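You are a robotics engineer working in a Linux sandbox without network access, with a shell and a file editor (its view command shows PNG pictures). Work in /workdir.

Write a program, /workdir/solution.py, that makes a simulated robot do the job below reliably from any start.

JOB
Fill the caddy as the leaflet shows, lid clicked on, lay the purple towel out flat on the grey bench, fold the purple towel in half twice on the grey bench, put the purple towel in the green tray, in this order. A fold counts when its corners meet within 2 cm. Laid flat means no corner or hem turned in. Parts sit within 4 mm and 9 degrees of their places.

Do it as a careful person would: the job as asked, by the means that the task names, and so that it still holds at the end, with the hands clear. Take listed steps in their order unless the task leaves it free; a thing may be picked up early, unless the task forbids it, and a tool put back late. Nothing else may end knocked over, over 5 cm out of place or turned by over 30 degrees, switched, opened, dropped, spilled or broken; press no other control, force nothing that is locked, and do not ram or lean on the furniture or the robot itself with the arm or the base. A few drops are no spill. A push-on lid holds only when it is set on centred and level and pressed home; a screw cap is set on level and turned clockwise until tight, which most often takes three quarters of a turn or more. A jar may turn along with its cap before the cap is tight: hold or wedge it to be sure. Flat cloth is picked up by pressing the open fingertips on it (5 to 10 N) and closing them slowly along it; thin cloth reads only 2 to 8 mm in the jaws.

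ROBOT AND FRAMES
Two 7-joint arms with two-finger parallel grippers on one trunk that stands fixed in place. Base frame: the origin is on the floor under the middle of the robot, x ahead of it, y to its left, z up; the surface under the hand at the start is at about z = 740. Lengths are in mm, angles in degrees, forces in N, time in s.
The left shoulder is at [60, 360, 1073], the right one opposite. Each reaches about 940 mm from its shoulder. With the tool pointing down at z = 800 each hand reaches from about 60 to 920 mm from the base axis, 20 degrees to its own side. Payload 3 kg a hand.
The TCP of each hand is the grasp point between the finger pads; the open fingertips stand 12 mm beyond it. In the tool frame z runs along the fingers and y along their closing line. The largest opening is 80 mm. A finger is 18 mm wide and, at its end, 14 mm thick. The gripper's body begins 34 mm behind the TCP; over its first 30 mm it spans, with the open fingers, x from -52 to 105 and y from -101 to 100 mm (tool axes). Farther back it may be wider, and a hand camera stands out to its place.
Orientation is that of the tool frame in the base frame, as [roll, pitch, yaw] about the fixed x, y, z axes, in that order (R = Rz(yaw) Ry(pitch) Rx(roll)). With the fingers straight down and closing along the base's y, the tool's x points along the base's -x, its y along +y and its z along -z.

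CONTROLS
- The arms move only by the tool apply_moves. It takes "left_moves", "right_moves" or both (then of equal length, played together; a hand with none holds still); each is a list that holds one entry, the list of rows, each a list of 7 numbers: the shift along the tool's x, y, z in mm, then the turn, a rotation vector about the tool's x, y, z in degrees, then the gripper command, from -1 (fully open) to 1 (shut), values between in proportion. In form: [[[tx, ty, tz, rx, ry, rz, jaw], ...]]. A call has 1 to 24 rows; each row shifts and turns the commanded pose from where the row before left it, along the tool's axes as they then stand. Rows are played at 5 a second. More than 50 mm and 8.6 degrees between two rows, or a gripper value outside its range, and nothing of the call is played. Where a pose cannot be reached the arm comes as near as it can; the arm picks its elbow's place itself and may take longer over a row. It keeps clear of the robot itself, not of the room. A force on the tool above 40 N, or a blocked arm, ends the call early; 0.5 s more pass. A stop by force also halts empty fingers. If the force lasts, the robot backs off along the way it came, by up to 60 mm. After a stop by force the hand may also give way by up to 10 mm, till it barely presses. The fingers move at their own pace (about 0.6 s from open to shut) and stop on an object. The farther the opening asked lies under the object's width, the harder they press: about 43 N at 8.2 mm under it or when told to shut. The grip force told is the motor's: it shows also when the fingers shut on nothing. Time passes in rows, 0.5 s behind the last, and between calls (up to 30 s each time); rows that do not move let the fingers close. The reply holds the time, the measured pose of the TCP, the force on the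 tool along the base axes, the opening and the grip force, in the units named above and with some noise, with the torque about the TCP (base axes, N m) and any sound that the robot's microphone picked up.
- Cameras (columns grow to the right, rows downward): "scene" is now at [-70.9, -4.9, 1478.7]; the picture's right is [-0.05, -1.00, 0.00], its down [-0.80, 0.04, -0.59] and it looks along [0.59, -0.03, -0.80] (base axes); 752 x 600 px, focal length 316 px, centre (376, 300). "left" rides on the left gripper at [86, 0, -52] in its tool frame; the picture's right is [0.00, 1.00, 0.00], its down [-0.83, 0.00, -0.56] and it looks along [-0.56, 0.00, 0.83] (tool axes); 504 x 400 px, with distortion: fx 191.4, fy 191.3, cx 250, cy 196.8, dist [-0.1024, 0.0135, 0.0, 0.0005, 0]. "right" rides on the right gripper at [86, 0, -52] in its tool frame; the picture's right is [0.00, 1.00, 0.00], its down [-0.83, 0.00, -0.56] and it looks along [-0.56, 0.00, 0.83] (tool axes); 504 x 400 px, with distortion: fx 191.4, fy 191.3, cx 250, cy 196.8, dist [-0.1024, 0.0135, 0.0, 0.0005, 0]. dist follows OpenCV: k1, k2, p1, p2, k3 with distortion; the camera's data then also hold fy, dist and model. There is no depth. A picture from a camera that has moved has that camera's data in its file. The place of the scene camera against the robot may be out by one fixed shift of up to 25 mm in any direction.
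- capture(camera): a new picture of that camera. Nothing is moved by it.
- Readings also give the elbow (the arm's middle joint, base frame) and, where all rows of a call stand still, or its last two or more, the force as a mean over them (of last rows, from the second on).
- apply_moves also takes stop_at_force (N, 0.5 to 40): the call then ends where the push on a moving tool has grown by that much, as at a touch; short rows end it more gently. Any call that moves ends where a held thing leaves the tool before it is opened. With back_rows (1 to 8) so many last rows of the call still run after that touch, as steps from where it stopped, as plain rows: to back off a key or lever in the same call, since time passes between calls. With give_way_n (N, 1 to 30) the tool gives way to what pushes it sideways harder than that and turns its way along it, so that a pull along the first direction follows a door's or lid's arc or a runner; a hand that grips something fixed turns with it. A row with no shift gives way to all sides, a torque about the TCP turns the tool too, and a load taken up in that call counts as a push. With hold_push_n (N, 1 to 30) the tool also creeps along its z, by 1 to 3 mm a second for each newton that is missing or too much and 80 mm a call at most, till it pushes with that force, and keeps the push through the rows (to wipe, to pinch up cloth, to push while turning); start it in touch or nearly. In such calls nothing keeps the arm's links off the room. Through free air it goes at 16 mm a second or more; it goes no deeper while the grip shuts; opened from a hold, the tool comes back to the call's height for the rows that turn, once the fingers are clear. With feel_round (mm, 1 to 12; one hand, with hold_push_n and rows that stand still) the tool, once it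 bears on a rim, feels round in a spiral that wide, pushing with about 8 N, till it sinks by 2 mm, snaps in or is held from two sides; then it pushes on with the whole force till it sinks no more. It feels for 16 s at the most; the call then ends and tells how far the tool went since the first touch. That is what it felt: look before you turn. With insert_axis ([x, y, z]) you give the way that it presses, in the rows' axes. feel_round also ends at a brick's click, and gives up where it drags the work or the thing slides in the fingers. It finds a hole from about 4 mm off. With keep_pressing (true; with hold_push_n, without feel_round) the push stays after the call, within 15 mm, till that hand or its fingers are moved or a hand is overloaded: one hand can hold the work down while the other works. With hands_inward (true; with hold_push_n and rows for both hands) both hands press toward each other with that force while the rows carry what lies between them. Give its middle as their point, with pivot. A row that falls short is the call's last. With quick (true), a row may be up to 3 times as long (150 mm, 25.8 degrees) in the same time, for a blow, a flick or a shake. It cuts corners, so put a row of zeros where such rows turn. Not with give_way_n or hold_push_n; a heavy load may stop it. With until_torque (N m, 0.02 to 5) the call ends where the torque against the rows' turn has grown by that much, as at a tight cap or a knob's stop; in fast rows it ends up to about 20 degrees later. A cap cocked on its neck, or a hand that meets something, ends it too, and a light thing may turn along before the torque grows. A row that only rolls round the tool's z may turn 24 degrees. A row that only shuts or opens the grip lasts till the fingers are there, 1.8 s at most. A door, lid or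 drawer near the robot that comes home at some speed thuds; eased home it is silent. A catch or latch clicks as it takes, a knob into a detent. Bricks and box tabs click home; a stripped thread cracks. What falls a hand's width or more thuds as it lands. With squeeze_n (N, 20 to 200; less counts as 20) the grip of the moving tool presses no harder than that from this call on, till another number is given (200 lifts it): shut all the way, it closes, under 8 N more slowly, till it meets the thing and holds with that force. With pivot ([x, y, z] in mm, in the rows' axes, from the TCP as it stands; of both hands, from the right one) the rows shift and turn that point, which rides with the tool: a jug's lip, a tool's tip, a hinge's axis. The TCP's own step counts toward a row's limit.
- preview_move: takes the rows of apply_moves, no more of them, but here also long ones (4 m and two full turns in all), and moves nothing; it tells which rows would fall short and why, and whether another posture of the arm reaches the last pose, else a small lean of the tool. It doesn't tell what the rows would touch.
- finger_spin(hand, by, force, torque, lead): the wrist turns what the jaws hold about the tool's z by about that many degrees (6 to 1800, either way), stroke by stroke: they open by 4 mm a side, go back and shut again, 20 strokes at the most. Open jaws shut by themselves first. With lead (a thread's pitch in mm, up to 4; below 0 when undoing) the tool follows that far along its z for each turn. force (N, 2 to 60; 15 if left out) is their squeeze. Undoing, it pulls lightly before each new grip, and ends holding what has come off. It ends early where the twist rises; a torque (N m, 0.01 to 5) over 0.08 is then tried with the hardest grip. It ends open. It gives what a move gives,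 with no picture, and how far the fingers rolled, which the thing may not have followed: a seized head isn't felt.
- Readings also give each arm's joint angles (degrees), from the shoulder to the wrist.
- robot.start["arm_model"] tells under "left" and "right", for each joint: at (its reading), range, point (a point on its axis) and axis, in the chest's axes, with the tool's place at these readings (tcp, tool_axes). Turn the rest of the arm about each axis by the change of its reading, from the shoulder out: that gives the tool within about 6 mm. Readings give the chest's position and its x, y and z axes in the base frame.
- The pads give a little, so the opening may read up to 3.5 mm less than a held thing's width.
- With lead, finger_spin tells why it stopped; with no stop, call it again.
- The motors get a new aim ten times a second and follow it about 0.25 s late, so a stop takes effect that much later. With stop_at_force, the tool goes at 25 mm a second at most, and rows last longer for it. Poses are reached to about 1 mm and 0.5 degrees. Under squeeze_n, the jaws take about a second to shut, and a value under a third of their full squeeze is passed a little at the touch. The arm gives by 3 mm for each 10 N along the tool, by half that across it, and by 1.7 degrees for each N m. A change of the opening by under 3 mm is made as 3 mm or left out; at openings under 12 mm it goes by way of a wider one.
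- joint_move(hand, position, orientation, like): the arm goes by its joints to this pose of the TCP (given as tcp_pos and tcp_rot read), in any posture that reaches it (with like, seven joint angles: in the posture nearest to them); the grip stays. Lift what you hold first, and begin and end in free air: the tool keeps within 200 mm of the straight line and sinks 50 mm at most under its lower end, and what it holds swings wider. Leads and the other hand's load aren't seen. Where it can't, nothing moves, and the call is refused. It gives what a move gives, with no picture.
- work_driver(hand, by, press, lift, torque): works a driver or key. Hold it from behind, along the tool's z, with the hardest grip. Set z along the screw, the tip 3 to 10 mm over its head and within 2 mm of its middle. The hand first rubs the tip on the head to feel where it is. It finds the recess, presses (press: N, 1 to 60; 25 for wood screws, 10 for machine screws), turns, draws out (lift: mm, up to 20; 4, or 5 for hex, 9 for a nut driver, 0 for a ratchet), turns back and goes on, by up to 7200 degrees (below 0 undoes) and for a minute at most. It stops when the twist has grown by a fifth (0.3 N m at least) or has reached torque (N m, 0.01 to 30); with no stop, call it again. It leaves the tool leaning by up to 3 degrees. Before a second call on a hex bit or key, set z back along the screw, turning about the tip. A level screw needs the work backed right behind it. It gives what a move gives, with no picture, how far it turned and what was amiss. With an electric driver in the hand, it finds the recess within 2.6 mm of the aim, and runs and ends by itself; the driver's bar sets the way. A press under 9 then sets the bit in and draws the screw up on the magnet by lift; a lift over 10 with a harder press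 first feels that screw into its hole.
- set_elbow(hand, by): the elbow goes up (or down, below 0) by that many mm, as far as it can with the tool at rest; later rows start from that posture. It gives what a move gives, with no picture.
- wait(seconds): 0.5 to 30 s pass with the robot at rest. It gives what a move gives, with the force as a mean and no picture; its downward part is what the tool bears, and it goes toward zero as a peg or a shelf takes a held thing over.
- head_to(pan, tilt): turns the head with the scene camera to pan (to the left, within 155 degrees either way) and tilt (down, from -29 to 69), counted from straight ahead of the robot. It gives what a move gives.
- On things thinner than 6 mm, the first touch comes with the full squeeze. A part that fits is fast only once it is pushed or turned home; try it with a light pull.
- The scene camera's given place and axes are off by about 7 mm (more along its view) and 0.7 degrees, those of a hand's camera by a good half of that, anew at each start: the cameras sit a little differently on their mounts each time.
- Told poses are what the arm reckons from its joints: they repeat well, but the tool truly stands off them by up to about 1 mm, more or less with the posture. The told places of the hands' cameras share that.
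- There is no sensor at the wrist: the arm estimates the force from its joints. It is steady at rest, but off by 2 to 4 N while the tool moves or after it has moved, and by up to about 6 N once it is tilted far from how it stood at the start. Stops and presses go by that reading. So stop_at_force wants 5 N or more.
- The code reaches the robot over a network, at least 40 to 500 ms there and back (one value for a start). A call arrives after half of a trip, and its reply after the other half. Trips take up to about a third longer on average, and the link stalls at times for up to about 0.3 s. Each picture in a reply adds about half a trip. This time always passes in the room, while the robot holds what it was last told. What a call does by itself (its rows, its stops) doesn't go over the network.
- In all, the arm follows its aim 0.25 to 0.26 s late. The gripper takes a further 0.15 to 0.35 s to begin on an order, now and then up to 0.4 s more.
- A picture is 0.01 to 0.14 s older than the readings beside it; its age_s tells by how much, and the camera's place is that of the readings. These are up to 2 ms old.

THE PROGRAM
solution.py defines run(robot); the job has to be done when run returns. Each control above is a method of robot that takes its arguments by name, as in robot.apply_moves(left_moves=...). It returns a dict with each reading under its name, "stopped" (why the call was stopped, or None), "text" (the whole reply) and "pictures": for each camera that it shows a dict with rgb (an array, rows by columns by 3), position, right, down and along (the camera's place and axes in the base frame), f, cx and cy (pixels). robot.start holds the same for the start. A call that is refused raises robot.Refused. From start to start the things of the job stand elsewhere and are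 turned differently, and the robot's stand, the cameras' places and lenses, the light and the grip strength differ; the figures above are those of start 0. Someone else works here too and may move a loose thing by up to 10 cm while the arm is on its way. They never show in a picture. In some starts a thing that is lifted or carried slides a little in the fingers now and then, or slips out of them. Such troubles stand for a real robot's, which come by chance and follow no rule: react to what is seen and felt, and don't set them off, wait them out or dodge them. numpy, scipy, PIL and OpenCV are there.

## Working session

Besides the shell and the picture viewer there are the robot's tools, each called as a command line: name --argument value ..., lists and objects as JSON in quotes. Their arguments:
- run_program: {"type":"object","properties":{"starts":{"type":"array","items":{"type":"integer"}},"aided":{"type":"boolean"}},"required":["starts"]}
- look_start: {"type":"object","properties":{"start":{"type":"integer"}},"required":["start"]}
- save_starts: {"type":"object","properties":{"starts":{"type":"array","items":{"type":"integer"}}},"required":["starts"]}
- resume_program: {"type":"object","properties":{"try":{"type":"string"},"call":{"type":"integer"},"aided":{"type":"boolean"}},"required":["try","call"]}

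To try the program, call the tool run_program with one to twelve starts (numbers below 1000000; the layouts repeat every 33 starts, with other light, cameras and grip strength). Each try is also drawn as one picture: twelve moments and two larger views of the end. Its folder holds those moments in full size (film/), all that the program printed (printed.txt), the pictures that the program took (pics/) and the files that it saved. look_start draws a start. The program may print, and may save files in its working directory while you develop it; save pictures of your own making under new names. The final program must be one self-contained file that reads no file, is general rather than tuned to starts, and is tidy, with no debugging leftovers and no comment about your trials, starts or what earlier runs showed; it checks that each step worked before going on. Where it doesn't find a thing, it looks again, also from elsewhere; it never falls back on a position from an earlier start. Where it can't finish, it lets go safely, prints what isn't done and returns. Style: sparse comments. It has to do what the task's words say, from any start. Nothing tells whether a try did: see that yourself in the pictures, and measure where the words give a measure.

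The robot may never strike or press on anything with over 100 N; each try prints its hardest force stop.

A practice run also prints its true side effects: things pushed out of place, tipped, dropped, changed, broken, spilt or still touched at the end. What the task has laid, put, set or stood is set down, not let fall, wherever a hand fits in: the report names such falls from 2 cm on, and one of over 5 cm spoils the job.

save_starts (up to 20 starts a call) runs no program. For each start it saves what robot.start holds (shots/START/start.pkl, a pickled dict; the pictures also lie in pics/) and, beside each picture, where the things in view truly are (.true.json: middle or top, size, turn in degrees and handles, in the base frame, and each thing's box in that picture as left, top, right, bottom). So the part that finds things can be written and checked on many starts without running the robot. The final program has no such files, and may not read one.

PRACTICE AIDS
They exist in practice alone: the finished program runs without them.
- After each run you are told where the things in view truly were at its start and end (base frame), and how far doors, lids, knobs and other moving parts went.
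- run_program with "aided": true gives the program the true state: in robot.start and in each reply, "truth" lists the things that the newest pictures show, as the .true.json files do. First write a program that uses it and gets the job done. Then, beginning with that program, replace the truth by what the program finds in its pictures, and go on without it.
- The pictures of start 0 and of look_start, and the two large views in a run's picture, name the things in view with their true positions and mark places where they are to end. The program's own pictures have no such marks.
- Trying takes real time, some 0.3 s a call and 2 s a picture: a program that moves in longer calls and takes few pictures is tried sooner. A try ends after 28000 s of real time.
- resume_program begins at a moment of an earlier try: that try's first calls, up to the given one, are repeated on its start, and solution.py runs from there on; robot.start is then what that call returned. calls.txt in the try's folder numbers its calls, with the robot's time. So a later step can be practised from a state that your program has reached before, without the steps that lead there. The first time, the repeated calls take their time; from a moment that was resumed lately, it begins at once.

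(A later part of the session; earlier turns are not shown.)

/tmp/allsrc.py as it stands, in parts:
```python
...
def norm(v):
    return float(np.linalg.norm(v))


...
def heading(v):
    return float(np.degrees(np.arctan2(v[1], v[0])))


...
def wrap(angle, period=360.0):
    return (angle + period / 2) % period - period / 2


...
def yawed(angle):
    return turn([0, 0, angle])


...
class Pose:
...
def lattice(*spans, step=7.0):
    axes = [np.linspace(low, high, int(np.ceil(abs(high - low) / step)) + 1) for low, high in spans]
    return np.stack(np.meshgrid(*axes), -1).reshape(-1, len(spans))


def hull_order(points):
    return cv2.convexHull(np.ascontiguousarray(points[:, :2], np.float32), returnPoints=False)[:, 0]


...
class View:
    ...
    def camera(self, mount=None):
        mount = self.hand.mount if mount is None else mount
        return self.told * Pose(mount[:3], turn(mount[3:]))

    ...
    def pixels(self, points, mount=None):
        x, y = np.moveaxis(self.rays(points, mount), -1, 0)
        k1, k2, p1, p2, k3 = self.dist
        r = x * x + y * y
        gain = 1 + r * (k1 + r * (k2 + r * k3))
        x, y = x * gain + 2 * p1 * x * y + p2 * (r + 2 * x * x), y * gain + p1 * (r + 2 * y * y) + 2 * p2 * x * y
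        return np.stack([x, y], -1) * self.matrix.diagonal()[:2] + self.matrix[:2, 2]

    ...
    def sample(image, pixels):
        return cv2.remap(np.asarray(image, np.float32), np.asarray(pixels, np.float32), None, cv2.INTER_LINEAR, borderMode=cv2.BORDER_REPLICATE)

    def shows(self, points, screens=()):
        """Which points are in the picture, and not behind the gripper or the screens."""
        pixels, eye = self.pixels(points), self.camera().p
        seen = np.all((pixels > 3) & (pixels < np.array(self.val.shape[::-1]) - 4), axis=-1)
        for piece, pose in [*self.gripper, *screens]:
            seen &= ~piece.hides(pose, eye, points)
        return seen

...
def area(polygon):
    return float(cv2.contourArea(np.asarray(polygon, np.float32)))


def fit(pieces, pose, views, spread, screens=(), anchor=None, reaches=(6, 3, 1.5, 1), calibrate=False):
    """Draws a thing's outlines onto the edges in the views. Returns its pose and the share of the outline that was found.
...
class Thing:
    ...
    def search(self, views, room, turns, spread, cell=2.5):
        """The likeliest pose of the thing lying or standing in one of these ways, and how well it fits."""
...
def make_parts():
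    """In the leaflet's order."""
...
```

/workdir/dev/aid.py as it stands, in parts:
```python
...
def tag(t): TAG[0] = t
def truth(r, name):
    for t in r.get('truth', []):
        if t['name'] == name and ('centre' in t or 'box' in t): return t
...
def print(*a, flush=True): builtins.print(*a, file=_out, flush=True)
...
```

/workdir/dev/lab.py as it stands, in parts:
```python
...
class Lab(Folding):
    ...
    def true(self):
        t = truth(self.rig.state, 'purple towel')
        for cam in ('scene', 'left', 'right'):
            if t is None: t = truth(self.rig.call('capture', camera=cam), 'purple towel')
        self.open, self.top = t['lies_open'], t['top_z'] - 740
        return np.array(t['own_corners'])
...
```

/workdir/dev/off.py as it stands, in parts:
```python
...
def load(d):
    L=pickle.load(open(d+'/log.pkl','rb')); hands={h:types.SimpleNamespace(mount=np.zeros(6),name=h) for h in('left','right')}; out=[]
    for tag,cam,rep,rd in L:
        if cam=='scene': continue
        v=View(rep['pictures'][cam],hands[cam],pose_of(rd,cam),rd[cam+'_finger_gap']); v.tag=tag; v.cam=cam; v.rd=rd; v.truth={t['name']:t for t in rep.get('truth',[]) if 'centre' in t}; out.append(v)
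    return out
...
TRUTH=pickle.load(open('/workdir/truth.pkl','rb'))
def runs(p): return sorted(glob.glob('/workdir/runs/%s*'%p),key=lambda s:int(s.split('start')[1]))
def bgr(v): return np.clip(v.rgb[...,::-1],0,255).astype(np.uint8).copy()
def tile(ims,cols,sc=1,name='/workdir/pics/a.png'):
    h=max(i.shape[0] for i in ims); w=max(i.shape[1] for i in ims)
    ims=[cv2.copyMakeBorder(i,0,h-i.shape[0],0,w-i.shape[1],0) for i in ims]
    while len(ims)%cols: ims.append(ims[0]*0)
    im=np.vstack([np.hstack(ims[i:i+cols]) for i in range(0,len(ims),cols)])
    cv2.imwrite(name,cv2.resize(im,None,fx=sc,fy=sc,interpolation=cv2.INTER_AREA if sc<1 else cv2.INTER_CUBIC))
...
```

```bash
cd /workdir; grep -nE 'bottle' runs/044_start9/out.txt | cut -c1-220 | head -50; python3 - <<'E'
import json,glob
j=json.load(open(sorted(glob.glob('/workdir/shots/22/pics/*scene.true.json'))[0]))
for t in (j if isinstance(j,list) else j.get('things',j)): print(str(t)[:330])
E
```

```text
180:#96 bottle close_look apply  t=163.6  | r p[366.4, -316.1, 849.7] f[0, 0, 1] gap 34.6 gf 0 q[3, -9, 6, 170, -28, 24, -54] e-350 real 285
182:>> CLOSE bottle True 0.71 err [ 0.7  1.2 -0.5] tilt 0.1/0 yaw 0.1 true miss [-174.  -48.  -16.]
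183:>> PLAN bottle right 14 ('0/12', '-90/11', 15, array([ 0. ,  0. , 59.6]))
184:#98 bottle pick_up apply  t=166.5  | r p[366.6, -316.1, 849.7] f[-1, 1, 1] gap 25.7 gf 0 q[3, -9, 6, 170, -28, 24, -54] e-350 real 291
186:#99 bottle pick_up apply  t=170.3  | r p[366.8, -387.8, 839.6] f[-1, 1, 1] gap 25.7 gf 0 q[-5, -4, 0, 165, -1, 32, -3] e-365 real 296
190:#101 bottle pick_up apply  t=172.5  | r p[365.9, -388.5, 839.8] f[0, 1, 1] gap 25.7 gf 0 q[-5, -4, 0, 165, -1, 32, -3] e-365 real 301
192:#102 bottle pick_up apply  t=173.6  | r p[365.4, -387.6, 838.9] f[0, 0, 1] gap 25.7 gf 0 q[-5, -4, 0, 165, -3, 32, -2] e-364 real 302
194:#103 bottle pick_up apply {'stop_at_force': 8} t=175.7  | r p[366.5, -388.2, 808.0] f[-2, 0, 2] gap 25.7 gf 0 q[-6, 3, 0, 164, -2, 25, -3] e-368 real 305
196:#104 bottle pick_up apply  t=176.8  | r p[366.3, -387.7, 807.0] f[-1, 0, 2] gap 25.7 gf 0 q[-5, 3, 0, 164, -3, 24, -2] e-368 real 307
198:#105 bottle pick_up apply  t=178.5  | r p[366.4, -387.8, 807.0] f[-1, 0, 2] gap 14.6 gf 33 q[-5, 3, 0, 164, -3, 24, -2] e-368 real 310
200:#106 bottle pick_up apply  t=179.8  | r p[366.1, -387.9, 829.7] f[-2, -1, 1] gap 14.6 gf 33 q[-5, -2, 0, 165, -2, 29, -2] e-365 real 313
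202:#107 bottle put_in apply  t=183.5  | r p[539.6, -340.1, 842.7] f[-1, 1, 1] gap 14.6 gf 33 q[0, 14, 1, 140, 25, 28, 69] e-357 real 321
205:>> INHAND bottle 0.54 foot [ 0.9  0.7 -1. ] turn [-0.1  0.3  0.6]
206:#109 bottle put_in apply  t=185.4  | r p[539.6, -341.6, 841.4] f[0, 1, 1] gap 14.6 gf 33 q[0, 14, 1, 140, 25, 28, 68] e-358 real 327
208:#110 bottle put_in apply  t=186.5  | r p[539.0, -341.6, 841.2] f[-1, 0, 1] gap 14.6 gf 33 q[0, 14, 1, 140, 25, 28, 68] e-357 real 329
210:#111 bottle put_in apply  t=187.6  | r p[538.9, -341.4, 839.8] f[0, 1, 2] gap 14.6 gf 33 q[0, 14, 1, 140, 26, 28, 68] e-358 real 331
212:#112 bottle put_in apply {'stop_at_force': 6} t=189.9  | r p[539.5, -341.6, 823.0] f[0, 0, 2] gap 14.6 gf 33 q[0, 17, 2, 140, 27, 26, 66] e-358 real 336
214:#113 bottle let_go apply  t=192.0  | r p[540.4, -342.1, 824.4] f[0, 0, 1] gap 26.5 gf 0 q[0, 17, 1, 140, 27, 26, 66] e-357 real 341
216:#114 bottle let_go apply  t=193.3  | r p[540.0, -342.0, 864.1] f[-1, 1, 0] gap 26.5 gf 0 q[1, 11, 0, 140, 23, 31, 70] e-358 real 342
218:#115 bottle close_look apply  t=195.1  | r p[541.1, -414.7, 867.5] f[-1, 0, 1] gap 26.5 gf 0 q[-4, 11, -4, 138, 22, 35, 62] e-376 real 345
221:>> CLOSE bottle True 0.58 err [ 1.4 -0.6  0.1] tilt 0.0/0 yaw -90.4 true miss [0. 1. 0.]
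387:>> END t=343 jar [0,0,0] t0; lid [0,0,0] t0; block [0,0,0] t0 y0; bottle [0,1,0] t0 y90; stick [0,3,0] t3; file [-1,1,0] t1 y-1; brush [0,0,2] t0; pen [0,1,0] t0
{'name': 'hand cream jar', 'centre': [472.0, -256.0, 765.0], 'size': [40.0, 40.0, 35.0], 'yaw': 8.0, 'tilt': 0, 'foot_top_z': [748.0, 783.0], 'box': [447, 282, 464, 300]}
{'name': 'nail oil bottle', 'centre': [388.0, -365.0, 781.0], 'size': [25.0, 25.0, 66.0], 'yaw': 92.0, 'tilt': 0, 'foot_top_z': [748.0, 814.0], 'box': [496, 300, 512, 321]}
{'name': 'sanding block', 'centre': [264.0, -420.0, 752.0], 'size': [70.0, 24.0, 24.0], 'yaw': 88.0, 'tilt': 90, 'foot_top_z': [740.0, 764.0], 'box': [522, 350, 550, 364]}
{'name': 'nail file', 'centre': [316.0, -375.0, 805.0], 'size': [18.0, 4.0, 110.0], 'yaw': -90.0, 'tilt': 2, 'foot_top_z': [750.0, 860.0], 'box': [513, 316, 534, 336]}
{'name': 'cuticle stick', 'centre': [317.0, -412.0, 805.0], 'size': [5.0, 5.0, 110.0], 'yaw': -90.0, 'tilt': 3, 'foot_top_z': [750.0, 860.0], 'box': [531, 315, 546, 335]}
{'name': 'dotting pen', 'centre': [318.0, -452.0, 806.0], 'size': [8.0, 8.0, 111.0], 'yaw': -90.0, 'tilt': 0, 'foot_top_z': [750.0, 861.0], 'box': [545, 312, 563, 335]}
{'name': 'dusting brush', 'centre': [444.0, -387.0, 787.0], 'size': [34.0, 34.0, 78.0], 'yaw': -36.0, 'tilt': 0, 'foot_top_z': [748.0, 826.0], 'box': [499, 279, 518, 303]}
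{'name': 'cream jar lid', 'centre': [388.0, -313.0, 754.0], 'size': [42.0, 42.0, 12.0], 'yaw': -90.0, 'tilt': 0, 'foot_top_z': [748.0, 760.0], 'box': [474, 309, 492, 325]}
{'name': 'purple towel', 'centre': [444.0, -52.0, 754.0], 'corners': [[326.0, 46.0, 743.0], [390.0, -209.0, 743.0], [557.0, -128.0, 746.0], [489.0, 53.0, 758.0]], 'top_z': 782.0, 'own_corners': [[460.0, -40.0, 743.0], [557.0, -128.0, 746.0], [390.0, -209.0, 743.0], [326.0, 46.0, 743.0]], 'lies_open': 0.48, 'box': [343, 274, 444,
{'name': 'grey bench', 'top': [648.0, -48.0, 740.0], 'size': [1190.0, 790.0], 'yaw': -90.0}
{'name': 'green tray', 'top': [416.0, 258.0, 744.0], 'size': [204.0, 244.0], 'yaw': -88.0}
{'name': 'caddy work board', 'centre': [453.0, -353.0, 755.0], 'size': [240.0, 330.0, 30.0], 'yaw': -90.0, 'tilt': 0, 'foot_top_z': [740.0, 770.0], 'box': [437, 258, 554, 355]}
{'name': 'wooden caddy', 'centre': [558.0, -353.0, 762.0], 'size': [210.0, 100.0, 28.0], 'yaw': -90.0, 'tilt': 0, 'foot_top_z': [748.0, 776.0], 'box': [443, 250, 524, 284]}
{'name': 'caddy leaflet', 'centre': [747.0, 23.0, 873.0], 'size': [420.0, 193.0, 265.0], 'yaw': -74.0, 'tilt': 0, 'foot_top_z': [740.0, 1005.0], 'box': [264, 136, 423, 271]}
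{'name': 'green tray', 'centre': [416.0, 258.0, 749.0], 'size': [210.0, 250.0, 18.0], 'yaw': -88.0, 'tilt': 0, 'foot_top_z': [740.0, 758.0], 'box': [217, 281, 308, 370]}
```

```bash
cd /workdir/dev; cat > b1.py <<'E'
from off import *
import sys
ims=[]
for d in sys.argv[1].split(','):
    d=glob.glob('/workdir/runs/'+d)[0]; n=0
    for v in load(d):
        t=v.truth.get('nail oil bottle')
        if not t or v.cam!='right': continue
        c=np.array(t['centre'])-[0,0,14]; dist=norm(v.camera().p-c)
        if dist>270 or n>=int(sys.argv[2]): continue
        px=v.pixels(c[None])[0]
        if not v.shows(c[None])[0]: continue
        h=int(191*34/dist)
        im=cv2.resize(cv2.getRectSubPix(bgr(v),(2*h,2*h),tuple(px)),(120,120),interpolation=cv2.INTER_CUBIC); im=np.clip(im*1.3,0,255).astype(np.uint8)
        rel=wrap(heading((v.camera().p-c)[:2])-t['yaw']-90-180)
        cv2.putText(im,'%s %s %d'%(d.split('start')[1],v.tag[:8],rel),(2,10),0,.35,(0,255,0),1); ims.append(im); n+=1
    while len(ims)%12: ims.append(ims[0]*0)
tile(ims,12)
E
python3 b1.py 044_start9,044_start22,044_start24,044_start32,044_start31 24
```

```text
(no output)
```

View /workdir/pics/a.png

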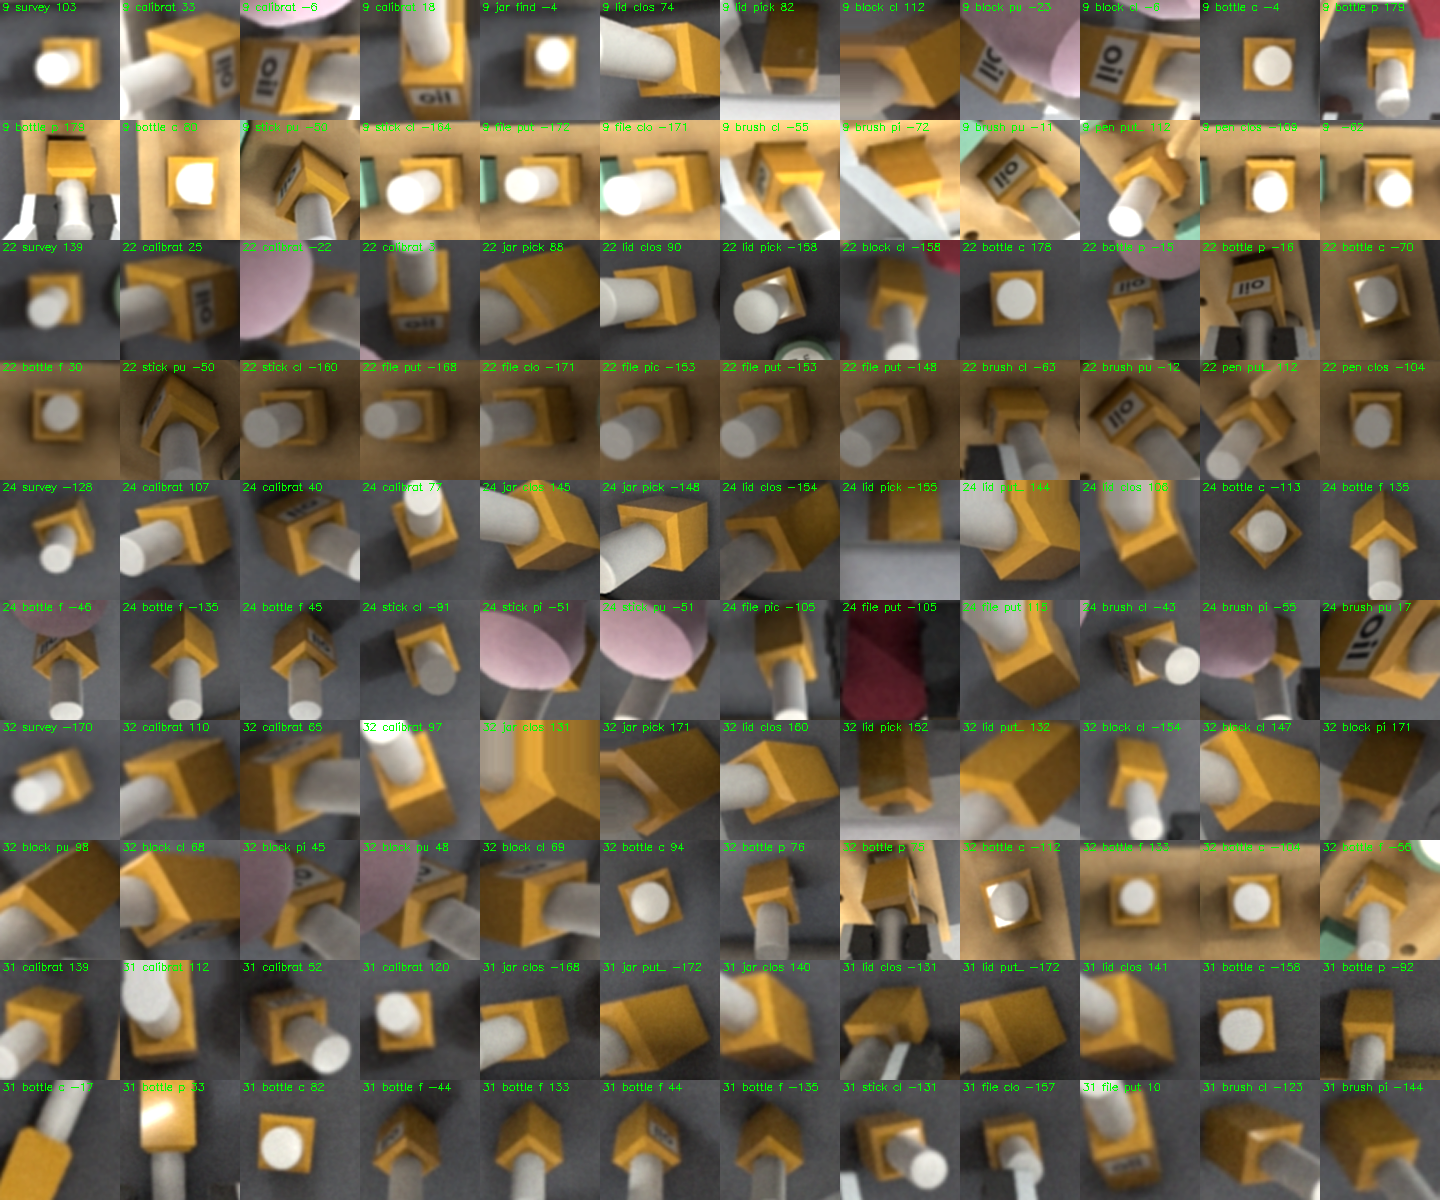

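View /workdir/pics/l1.png

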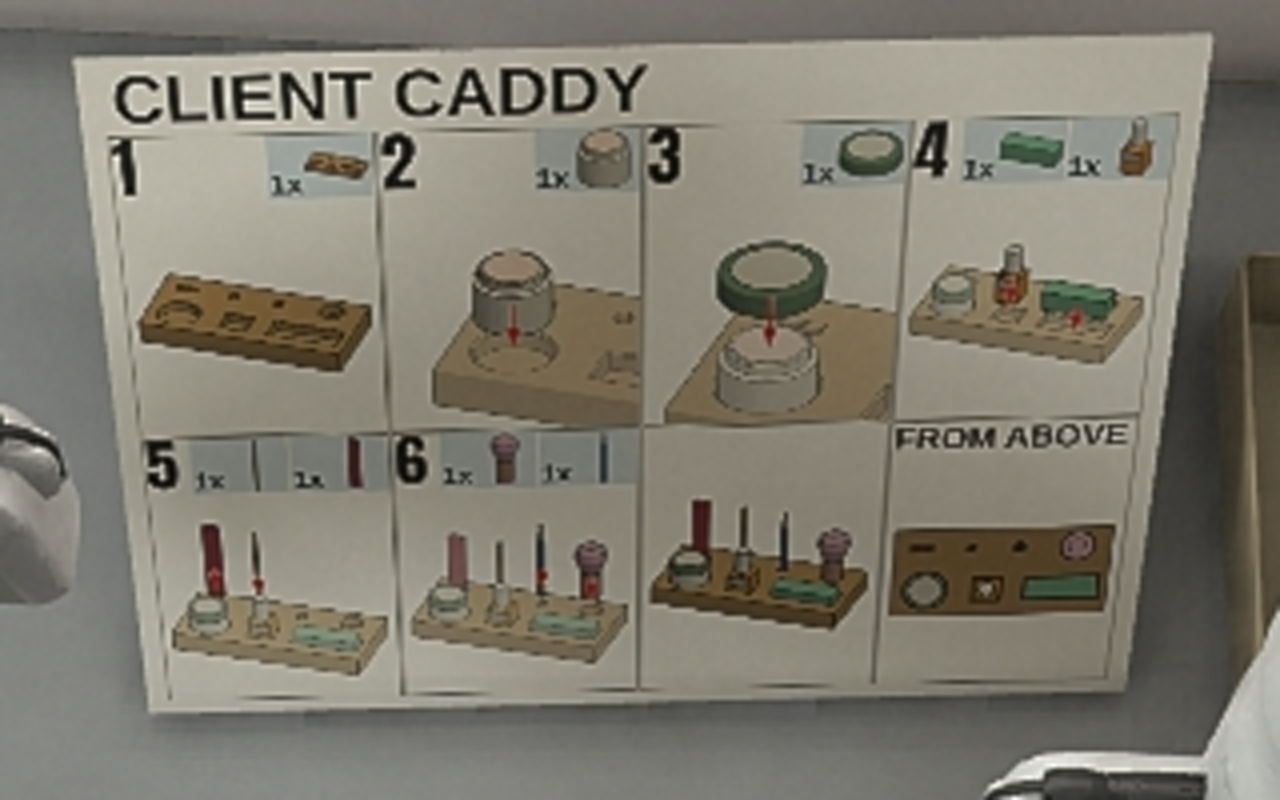

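```bash
cd /workdir; f(){ grep -E "^#($2) |^>> PLAN" runs/044_start$1/out.txt | grep -E "^#|$3" | sed 's/ real.*//; s/apply //' | cut -c1-170; }; f 13 '6[3-6]|10[4-9]|11[0-1]|11[5-9]|12[0-9]|13[0-3]' 'block|stick|file'; echo; f 22 '1[3-9]0|14[0-9]|24[0-9]' 'file'
```

```text
#64 block close_look  t=91.6  | r p[378.8, -400.7, 831.8] f[-1, -1, 0] gap 53.4 gf 0 q[-7, 2, 3, 158, -17, 39, -18] e-367
>> PLAN block right 44 ('101/12', '0/11', 70, array([ 0. ,  0. , 29.1]))
>> PLAN block right 44 ('101/12', '14/12', 70, array([ 0. ,  0. , 29.1]))
#66 block pick_up  t=93.2  | r p[379.8, -400.3, 831.8] f[-1, -2, -1] gap 80.0 gf 0 q[-7, 2, 3, 158, -18, 39, -18] e-367
>> PLAN stick right 16 ('105/-26', '14/-30', 5, array([  0. ,   0. , 106.9]))
#104 stick pick_up  t=148.6  | r p[315.1, -308.7, 856.6] f[1, -2, 2] gap 4.2 gf 30 q[-36, -20, 42, 172, 61, 47, -154] e-286
#105 stick pick_up  t=149.8  | r p[314.9, -308.6, 901.4] f[0, -4, 1] gap 4.2 gf 30 q[-34, -34, 38, 173, 56, 60, -149] e-250
#107 stick put_in  t=151.6  | r p[314.4, -309.0, 940.4] f[-2, -4, 0] gap 4.2 gf 30 q[-33, -42, 34, 172, 51, 69, -144] e-234
#108 stick put_in  t=152.8  | r p[314.5, -308.9, 994.6] f[2, -3, 2] gap 4.2 gf 30 q[-34, -50, 29, 168, 46, 80, -140] e-215
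#109 stick put_in joint  t=156.9  | r p[586.0, -220.7, 995.0] f[-1, -3, 2] gap 4.2 gf 30 q[9, -2, 6, 146, 2, 6, -2] e-339
#110 stick put_in  t=158.4  | r p[586.2, -221.5, 888.5] f[1, 0, 0] gap 4.2 gf 30 q[15, 14, -2, 146, -6, -10, 5] e-320
#115 stick let_go  t=164.9  | r p[583.7, -217.7, 861.0] f[1, -2, 3] gap 16.1 gf 0 q[24, 19, -8, 145, -2, -14, 2] e-298
#116 stick let_go  t=166.2  | r p[583.3, -218.4, 917.7] f[1, 0, 2] gap 16.1 gf 0 q[29, 10, -14, 147, 0, -6, 1] e-312
#117 stick close_look  t=168.5  | r p[595.8, -185.7, 881.0] f[-1, -3, -1] gap 16.1 gf 0 q[33, 23, -17, 116, 12, 52, 9] e-271
#119 file close_look  t=171.0  | r p[418.9, -238.4, 852.5] f[-1, 0, -1] gap 16.1 gf 0 q[30, 15, -15, 135, 13, 67, 5] e-299
>> PLAN file right 8 ('0/11', '0/11', 18, array([ 0. ,  0. , 95.6]))
#121 file pick_up  t=172.8  | r p[418.9, -238.5, 852.7] f[-1, -2, -2] gap 29.1 gf 0 q[30, 15, -15, 135, 13, 67, 5] e-299
#122 file pick_up  t=174.6  | r p[315.2, -274.9, 886.3] f[0, -2, 2] gap 29.1 gf 0 q[30, -23, -16, 172, -6, 41, 20] e-404
#124 file pick_up  t=175.8  | r p[315.0, -273.4, 886.1] f[0, -2, 1] gap 29.1 gf 0 q[30, -23, -16, 172, -6, 40, 21] e-405
#125 file pick_up {'stop_at_force': 8} t=178.2  | r p[314.9, -274.7, 845.6] f[-1, -2, 0] gap 29.1 gf 0 q[32, -13, -17, 173, -3, 29, 18] e-376
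#126 file pick_up  t=179.0  | r p[315.8, -273.3, 845.8] f[1, -3, 0] gap 29.1 gf 0 q[32, -13, -17, 173, -3, 29, 18] e-376
#127 file pick_up  t=180.4  | r p[315.8, -273.3, 845.9] f[1, -3, 1] gap 14.6 gf 30 q[32, -13, -17, 173, -3, 29, 18] e-376
#128 file pick_up  t=181.7  | r p[315.7, -274.1, 891.1] f[1, -2, -1] gap 14.6 gf 30 q[30, -24, -15, 172, -6, 41, 20] e-407
#130 file install {'stop_at_force': 6} t=185.4 STOP | r p[315.9, -274.5, 845.8] f[1, -4, 1] gap 14.6 gf 30 q[32, -13, -16, 173, -2, 29, 18] e-375
#131 file let_go  t=187.2  | r p[314.7, -274.7, 846.0] f[1, -2, -2] gap 28.6 gf 0 q[32, -13, -16, 173, -3, 29, 18] e-376
#132 file let_go  t=188.6  | r p[314.8, -274.7, 904.5] f[-2, -1, -1] gap 28.6 gf 0 q[29, -28, -14, 172, -6, 45, 20] e-413
#133   t=219.8  | l p[430.1, 339.4, 1040.0] f[0, 1, 0] gap 80.0 gf 0 q[7, -30, -4, 153, -2, 57, 5] e375

#130 stick put_in  t=215.3  | r p[585.5, -324.6, 888.9] f[1, 2, 0] gap 4.2 gf 22 q[12, 12, -3, 138, 81, 11, -99] e-334
>> PLAN file right 13 ('0/21', '0/21', 18, array([  0. ,   0. , 106.5]))
#141 file pick_up  t=232.5  | r p[418.5, -340.3, 852.9] f[-2, -2, 2] gap 28.4 gf 0 q[5, 12, -3, 138, 2, 66, 1] e-351
#142 file pick_up  t=234.4  | r p[314.2, -374.8, 887.1] f[1, -1, 1] gap 28.4 gf 0 q[2, -18, -5, 167, -4, 53, 1] e-367
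#144 file pick_up  t=235.8  | r p[314.2, -375.7, 887.2] f[1, -1, 1] gap 28.4 gf 0 q[2, -18, -5, 167, -4, 52, 0] e-368
#145 file pick_up {'stop_at_force': 8} t=237.7  | r p[313.7, -375.2, 856.5] f[0, 0, 2] gap 28.4 gf 0 q[2, -12, -5, 168, -4, 45, 0] e-367
#146 file pick_up  t=239.0  | r p[313.8, -375.3, 856.8] f[0, 0, 3] gap 14.8 gf 22 q[2, -12, -5, 168, -4, 45, 0] e-367
#147 file pick_up  t=240.3  | r p[313.9, -375.4, 901.4] f[1, -1, 0] gap 14.8 gf 22 q[2, -22, -5, 167, -4, 55, 0] e-369
#149 file put_in  t=243.9  | r p[584.4, -275.8, 890.0] f[1, -1, 1] gap 14.8 gf 22 q[8, 24, 0, 112, 3, 68, 7] e-332
#160 file put_in  t=255.1  | r p[586.2, -275.2, 886.3] f[0, -1, 1] gap 14.8 gf 22 q[8, 25, 0, 110, 4, 70, 6] e-331
#170 file put_in  t=266.1  | r p[584.5, -274.3, 886.4] f[0, -1, 0] gap 14.8 gf 22 q[8, 25, 0, 110, 3, 69, 6] e-330
>> PLAN file right 13 ('0/1', '0/0', 18, array([ 0.,  0., 94.]))
#190 file pick_up  t=291.2  | r p[590.7, -276.7, 892.1] f[0, 0, -1] gap 14.8 gf 22 q[9, 15, 0, 128, 0, 40, 9] e-335
#240 file put_in  t=342.2  | r p[585.3, -277.1, 878.3] f[0, 0, 0] gap 14.8 gf 22 q[9, 15, 0, 131, 0, 35, 9] e-334
#241 file put_in {'stop_at_force': 6} t=343.9 STOP | r p[585.5, -277.1, 870.9] f[0, -1, 0] gap 14.8 gf 22 q[9, 16, 0, 131, 0, 34, 9] e-334
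#242 file put_in  t=344.8  | r p[585.4, -277.2, 874.5] f[0, 0, 0] gap 14.8 gf 22 q[9, 16, 0, 131, 0, 34, 9] e-335
#243 file put_in  t=345.7  | r p[581.5, -277.8, 877.5] f[0, 0, -1] gap 14.8 gf 22 q[9, 15, 0, 132, 0, 35, 8] e-336
#244 file put_in  t=346.6  | r p[582.0, -277.2, 878.3] f[0, 0, -1] gap 14.8 gf 22 q[9, 14, 0, 132, 0, 34, 9] e-335
#245 file put_in  t=347.5  | r p[582.0, -277.2, 878.3] f[0, 0, -1] gap 14.8 gf 22 q[9, 15, 0, 131, 0, 35, 9] e-335
#246 file put_in {'stop_at_force': 6} t=349.2 STOP | r p[582.0, -277.1, 870.8] f[1, 0, -1] gap 14.8 gf 22 q[9, 16, 0, 131, 0, 34, 9] e-335
#247 file put_in  t=350.1  | r p[582.1, -277.2, 874.2] f[1, -1, -1] gap 14.8 gf 22 q[9, 15, 0, 131, 0, 34, 9] e-334
#248 file put_in  t=351.0  | r p[583.8, -274.7, 877.6] f[0, -1, 0] gap 14.8 gf 22 q[9, 15, 0, 131, 0, 34, 10] e-334
#249 file install {'stop_at_force': 6} t=352.8 STOP | r p[583.8, -275.3, 871.0] f[0, 0, 0] gap 14.8 gf 22 q[9, 16, 0, 131, 0, 33, 9] e-334
>> PLAN file right inf None
```

```bash
cd /workdir/dev; cat > b2.py <<'E'
from off import *
import re
B=[p for p in make_parts() if p.name=='bottle'][0]
rows=[]
def face_pts(ys,zs): 
    p=lattice(ys,zs,step=2.5); return np.c_[np.full(len(p),-12.5),p]
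inner=face_pts((-6,6),(13,21)); band=face_pts((-8,8),(29,33))
acc=[]
for d in runs('044')+runs('043'):
    vs=load(d); m=re.search(r'MOUNT \[(.*?)\]',open(d+'/out.txt').read()); vs[0].hand.mount=np.array(m.group(1).split(),float)
    for k,v in enumerate(vs):
        t=v.truth.get('nail oil bottle')
        if not t or v.cam!='right' or t['tilt']>3 or 'bottle put' in v.tag or 'see_' in v.tag: continue
        P=Pose(np.array(t['centre'])-[0,0,33],yawed(t['yaw']+90))
        if norm(v.camera().p-P.p)>280: continue
        pose,score=fit(B.pieces,P,[v],(1,1,.1,.1,.1,1),(),reaches=(2,))
        if score<.25: continue
        for i in range(4):
            F=pose*Pose([0,0,0],yawed(90*i)); pts=F(inner); px=v.pixels(pts)
            if not v.shows(np.vstack([pts,F(band)]),[(p,pose) for p in B.pieces]).all(): continue
            a=area(px[hull_order(px)])
            if a<12: continue
            si=np.median(v.sample(v.sat,px[None])); bp=v.pixels(F(band))[None]; sb=np.median(v.sample(v.sat,bp)); hb=np.median(v.sample(v.hue,bp))
            rows.append((i==0,a,si,sb,hb,score,int(d.split('start')[1]),k))
            if i==0 and a>80:
                g=np.c_[np.full(27*40,-12.5),np.stack(np.meshgrid(np.arange(-13,14),np.arange(39,-1,-1)),-1).reshape(-1,2)]
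                acc.append(v.sample(v.sat,v.pixels(F(g)).reshape(40,27,2)))
R=np.array(rows,float); np.set_printoptions(precision=2)
print((np.median(acc,0)[::2,::2]*10).astype(int))
ok=(R[:,3]>.6)
print('label',np.sort((R[:,2]/R[:,3])[ok&(R[:,0]==1)]))
print('other',np.sort((R[:,2]/R[:,3])[ok&(R[:,0]==0)])[:30], (ok&(R[:,0]==0)).sum())
print('band',np.percentile(R[:,3],[5,10,20,50,90]),np.percentile(R[ok,4],[1,10,50,90,99]))
print(R[ok&(R[:,0]==0)&(R[:,2]/R[:,3]<.75)])
print(R[ok&(R[:,0]==1)&(R[:,2]/R[:,3]>.6)])
E
python3 b2.py
```

```text
Traceback (most recent call last):
  File "/workdir/dev/b2.py", line 10, in <module>
    vs=load(d); m=re.search(r'MOUNT \[(.*?)\]',open(d+'/out.txt').read()); vs[0].hand.mount=np.array(m.group(1).split(),float)
                                                                                                     ^^^^^^^
AttributeError: 'NoneType' object has no attribute 'group'
```

```bash
cd /workdir; awk '/^#139 /,/^#200 /' runs/044_start22/out.txt | grep -v live | sed 's/ real.*//; s/apply //; s/ q\[.*//' | cut -c1-170 | grep -vE '^#(15[6-9]|16[0-9]|17[0-3]) .*put_in  t'; grep -E 'PLAN block' runs/044_start{22,31,24,32}/out.txt
```

```text
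#139 file close_look  t=230.2  | r p[418.3, -339.8, 852.8] f[-2, -2, 2] gap 16.4 gf 0
>> CLOSE file True 0.76 err [-1.4 -1.1  0.3] tilt 0.9/2 yaw 0.1 true miss [-270.  -100.    -2.2]
>> PLAN file right 13 ('0/21', '0/21', 18, array([  0. ,   0. , 106.5]))
#141 file pick_up  t=232.5  | r p[418.5, -340.3, 852.9] f[-2, -2, 2] gap 28.4 gf 0
#142 file pick_up  t=234.4  | r p[314.2, -374.8, 887.1] f[1, -1, 1] gap 28.4 gf 0
   measure 2 0.74 [ 0.4  0.3 -0.2] tilt 1.3
   measure 1 0.80 [-0.   0.4 -0. ] tilt 1.1
#144 file pick_up  t=235.8  | r p[314.2, -375.7, 887.2] f[1, -1, 1] gap 28.4 gf 0
#145 file pick_up {'stop_at_force': 8} t=237.7  | r p[313.7, -375.2, 856.5] f[0, 0, 2] gap 28.4 gf 0
#146 file pick_up  t=239.0  | r p[313.8, -375.3, 856.8] f[0, 0, 3] gap 14.8 gf 22
#147 file pick_up  t=240.3  | r p[313.9, -375.4, 901.4] f[1, -1, 0] gap 14.8 gf 22
>> INHAND file 0.83 foot [-3.7  0.3 -0.7] turn [-0.1 -1.5 -0. ]
#149 file put_in  t=243.9  | r p[584.4, -275.8, 890.0] f[1, -1, 1] gap 14.8 gf 22
   caddy True [ 0.2  0.3 -0.  -0.   0.  -0.1]
>> INHAND file 0.62 foot [-2.3  0.  -0.6] turn [-0.  -1.3 -0. ]
#151 file put_in  t=245.4  | r p[584.5, -275.8, 890.7] f[0, -1, 0] gap 14.8 gf 22
#152 file put_in {'stop_at_force': 6} t=247.0 STOP | r p[584.6, -275.7, 883.2] f[0, -1, 1] gap 14.8 gf 22
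   ! stopped in row 5 (right hand): the force on the tool changed by as much as was asked
#153 file put_in  t=247.9  | r p[584.7, -275.8, 887.1] f[0, -1, 0] gap 14.8 gf 22
#154 file put_in  t=248.9  | r p[585.8, -275.0, 890.0] f[0, -1, 1] gap 14.8 gf 22
#155 file put_in  t=249.8  | r p[586.7, -276.0, 889.8] f[0, -1, 2] gap 14.8 gf 22
#159 file put_in {'stop_at_force': 6} t=254.2 STOP | r p[586.9, -274.9, 882.7] f[0, -1, 1] gap 14.8 gf 22
   ! stopped in row 5 (right hand): the force on the tool changed by as much as was asked
#165 file put_in {'stop_at_force': 6} t=260.7 STOP | r p[583.2, -275.5, 883.3] f[-1, -2, 2] gap 14.8 gf 22
   ! stopped in row 5 (right hand): the force on the tool changed by as much as was asked
#169 file put_in {'stop_at_force': 6} t=265.2 STOP | r p[584.6, -274.5, 883.2] f[1, -1, 1] gap 14.8 gf 22
   ! stopped in row 5 (right hand): the force on the tool changed by as much as was asked
#172 file put_in {'stop_at_force': 6} t=268.6 STOP | r p[584.5, -276.8, 883.0] f[1, -2, 1] gap 14.8 gf 22
   ! stopped in row 4 (right hand): the force on the tool changed by as much as was asked
#174 file put_in  t=270.4  | r p[588.0, -275.8, 890.6] f[0, -1, 1] gap 14.8 gf 22
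#175 file put_in  t=271.5  | r p[587.8, -275.8, 889.7] f[0, -2, 0] gap 14.8 gf 22
#176 file put_in {'stop_at_force': 6} t=274.4  | r p[588.3, -275.8, 859.9] f[0, 0, 2] gap 14.8 gf 22
#177 file let_go  t=276.2  | r p[588.5, -275.9, 860.8] f[0, 0, 2] gap 28.8 gf 0
#178 file let_go  t=277.5  | r p[589.4, -275.9, 919.2] f[1, -2, 2] gap 28.8 gf 0
#179 file close_look  t=279.1  | r p[600.2, -239.8, 890.8] f[0, -1, 0] gap 28.8 gf 0
   caddy True [ 0.1 -0.3  0.2 -0.1 -0.   0.1]
>> CLOSE file True 0.73 err [ 0.5 -2.1  0.8] tilt 2.0/3 yaw 0.0 true miss [ 3.   0.  -0.2]
>> PLAN file right 13 ('0/1', '0/0', 18, array([ 0.,  0., 94.]))
#181 file pick_up  t=280.5  | r p[600.2, -240.1, 890.5] f[0, -1, 0] gap 28.8 gf 0
#182 file pick_up  t=282.0  | r p[591.2, -276.3, 888.8] f[-1, 0, 1] gap 28.8 gf 0
   measure 2 0.72 [-0.4  0.3 -0.1] tilt 2.3
   measure 1 0.72 [-0.1  0.4 -0. ] tilt 1.5
#184 file pick_up  t=283.4  | r p[591.3, -276.4, 887.4] f[-1, 0, 1] gap 28.8 gf 0
#185 file pick_up  t=284.2  | r p[591.3, -276.2, 887.6] f[0, 0, 0] gap 28.8 gf 0
#186 file pick_up  t=285.1  | r p[590.8, -276.5, 887.7] f[0, 0, 1] gap 28.8 gf 0
#187 file pick_up {'stop_at_force': 8} t=287.4  | r p[591.7, -276.6, 847.0] f[0, 2, 0] gap 28.8 gf 0
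#188 file pick_up  t=288.4  | r p[590.5, -276.5, 847.0] f[1, 1, 0] gap 28.8 gf 0
#189 file pick_up  t=289.9  | r p[590.6, -276.4, 847.1] f[1, 1, 0] gap 14.8 gf 22
#190 file pick_up  t=291.2  | r p[590.7, -276.7, 892.1] f[0, 0, -1] gap 14.8 gf 22
>> INHAND file 0.78 foot [-1.3 -0.   0.3] turn [-0.1 -0.1 -0. ]
#192 file put_in  t=292.8  | r p[584.8, -275.5, 878.1] f[-1, 0, 0] gap 14.8 gf 22
   caddy True [-0.1 -0.2 -0.1  0.1 -0.1 -0. ]
>> INHAND file 0.70 foot [-1.5 -0.7  0.7] turn [ 0.1 -0.6  0. ]
#194 file put_in  t=294.2  | r p[584.7, -275.6, 878.5] f[-1, 0, 0] gap 14.8 gf 22
#195 file put_in  t=295.1  | r p[583.9, -274.5, 878.8] f[-1, 0, 0] gap 14.8 gf 22
#196 file put_in  t=296.0  | r p[583.8, -275.7, 878.8] f[-1, 0, 0] gap 14.8 gf 22
#197 file put_in {'stop_at_force': 6} t=297.8 STOP | r p[584.2, -275.5, 871.2] f[0, 0, -1] gap 14.8 gf 22
   ! stopped in row 5 (right hand): the force on the tool changed by as much as was asked
#198 file put_in  t=298.7  | r p[584.0, -275.6, 875.2] f[0, 0, -2] gap 14.8 gf 22
#199 file put_in  t=299.5  | r p[584.0, -275.7, 878.1] f[0, 0, -1] gap 14.8 gf 22
#200 file put_in  t=300.4  | r p[585.2, -275.3, 878.1] f[0, 0, -1] gap 14.8 gf 22
runs/044_start22/out.txt:>> PLAN block right inf None
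runs/044_start22/out.txt:>> PLAN block right inf None
runs/044_start22/out.txt:>> PLAN block left 29 ('-2/-15', '-45/-14', 70, array([ 0. ,  0. , 29.4]))
runs/044_start22/out.txt:>> PLAN block right 39 ('177/-29', '0/-30', 70, array([ 0. ,  0. , 30.4]))
runs/044_start22/out.txt:>> PLAN block right 40 ('177/-29', '0/-30', 70, array([ 0. ,  0. , 30.4]))
runs/044_start31/out.txt:>> PLAN block right inf None
runs/044_start31/out.txt:>> PLAN block right inf None
runs/044_start31/out.txt:>> PLAN block left 9 ('-103/0', '0/0', 24, array([ 0. , 18. , 27.5]))
runs/044_start31/out.txt:>> PLAN block right inf None
runs/044_start31/out.txt:>> PLAN block right inf None
runs/044_start31/out.txt:>> PLAN block left 9 ('-103/0', '0/0', 24, array([ 0. , 18. , 27.5]))
runs/044_start31/out.txt:>> PLAN block right inf None
runs/044_start31/out.txt:>> PLAN block right inf None
runs/044_start31/out.txt:>> PLAN block left 9 ('-103/0', '0/0', 24, array([ 0. , 18. , 27.5]))
runs/044_start31/out.txt:>> PLAN block right inf None
runs/044_start31/out.txt:>> PLAN block right inf None
runs/044_start31/out.txt:>> PLAN block left 9 ('-103/0', '0/0', 24, array([ 0. , 18. , 27.5]))
runs/044_start31/out.txt:>> PLAN block right inf None
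runs/044_start31/out.txt:>> PLAN block right inf None
runs/044_start31/out.txt:>> PLAN block left 9 ('-103/0', '0/0', 24, array([ 0. , 18. , 27.5]))
runs/044_start31/out.txt:>> PLAN block right inf None
runs/044_start31/out.txt:>> PLAN block right inf None
runs/044_start31/out.txt:>> PLAN block left 9 ('-103/0', '0/0', 24, array([ 0. , 18. , 27.5]))
runs/044_start31/out.txt:>> PLAN block right 31 ('166/-29', '0/-30', 70, array([ 0. ,  0. , 30.4]))
runs/044_start31/out.txt:>> PLAN block right 29 ('179/18', '-179/22', 70, array([ 0.,  0., 30.]))
runs/044_start24/out.txt:>> PLAN block right 65 ('99/42', '179/42', 70, array([ 0. ,  0. , 30.4]))
runs/044_start24/out.txt:>> PLAN block right 46 ('99/52', '59/52', 70, array([ 0.,  0., 30.]))
runs/044_start24/out.txt:>> PLAN block right 44 ('-80/-15', '0/-15', 70, array([ 0. ,  0. , 29.4]))
runs/044_start24/out.txt:>> PLAN block right 45 ('99/52', '59/52', 70, array([ 0.,  0., 30.]))
runs/044_start24/out.txt:>> PLAN block right 44 ('-80/-15', '0/-15', 70, array([ 0. ,  0. , 29.4]))
runs/044_start24/out.txt:>> PLAN block right 44 ('99/52', '59/52', 70, array([ 0.,  0., 30.]))
runs/044_start32/out.txt:>> PLAN block right 70 ('48/32', '0/31', 70, array([ 0. ,  0. , 30.4]))
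runs/044_start32/out.txt:>> PLAN block right 52 ('-41/32', '14/31', 24, array([ 0. , 18. , 30.4]))
runs/044_start32/out.txt:>> PLAN block left 6 ('-41/-14', '-45/-14', 24, array([ 0. , 18. , 29.4]))
runs/044_start32/out.txt:>> PLAN block right 14 ('-44/0', '-89/0', 24, array([ 0. ,  0. , 27.5]))
runs/044_start32/out.txt:>> PLAN block right 11 ('90/2', '90/12', 24, array([ 0. , 18. , 29.1]))
```

```bash
cd /workdir/dev; cat > b3.py <<'E'
from off import *
import sys
d=glob.glob('/workdir/runs/'+sys.argv[1])[0]; ims=[]
for k,v in enumerate(load(d)):
    if any(s in v.tag for s in sys.argv[2].split(',')):
        im=np.clip(bgr(v)*1.3,0,255).astype(np.uint8)
        if len(sys.argv)>4: im=cv2.resize(im[60:300,110:390],None,fx=1.3,fy=1.3,interpolation=cv2.INTER_CUBIC)
        cv2.putText(im,'%d %s'%(k,v.tag),(4,16),0,.5,(0,255,0),1); ims.append(im)
a,b=map(int,sys.argv[3].split(':'))
tile(ims[a:b],4,1 if len(sys.argv)>4 else .7)
E
python3 b3.py 044_start22 file 0:8 z
```

```text
(no output)
```

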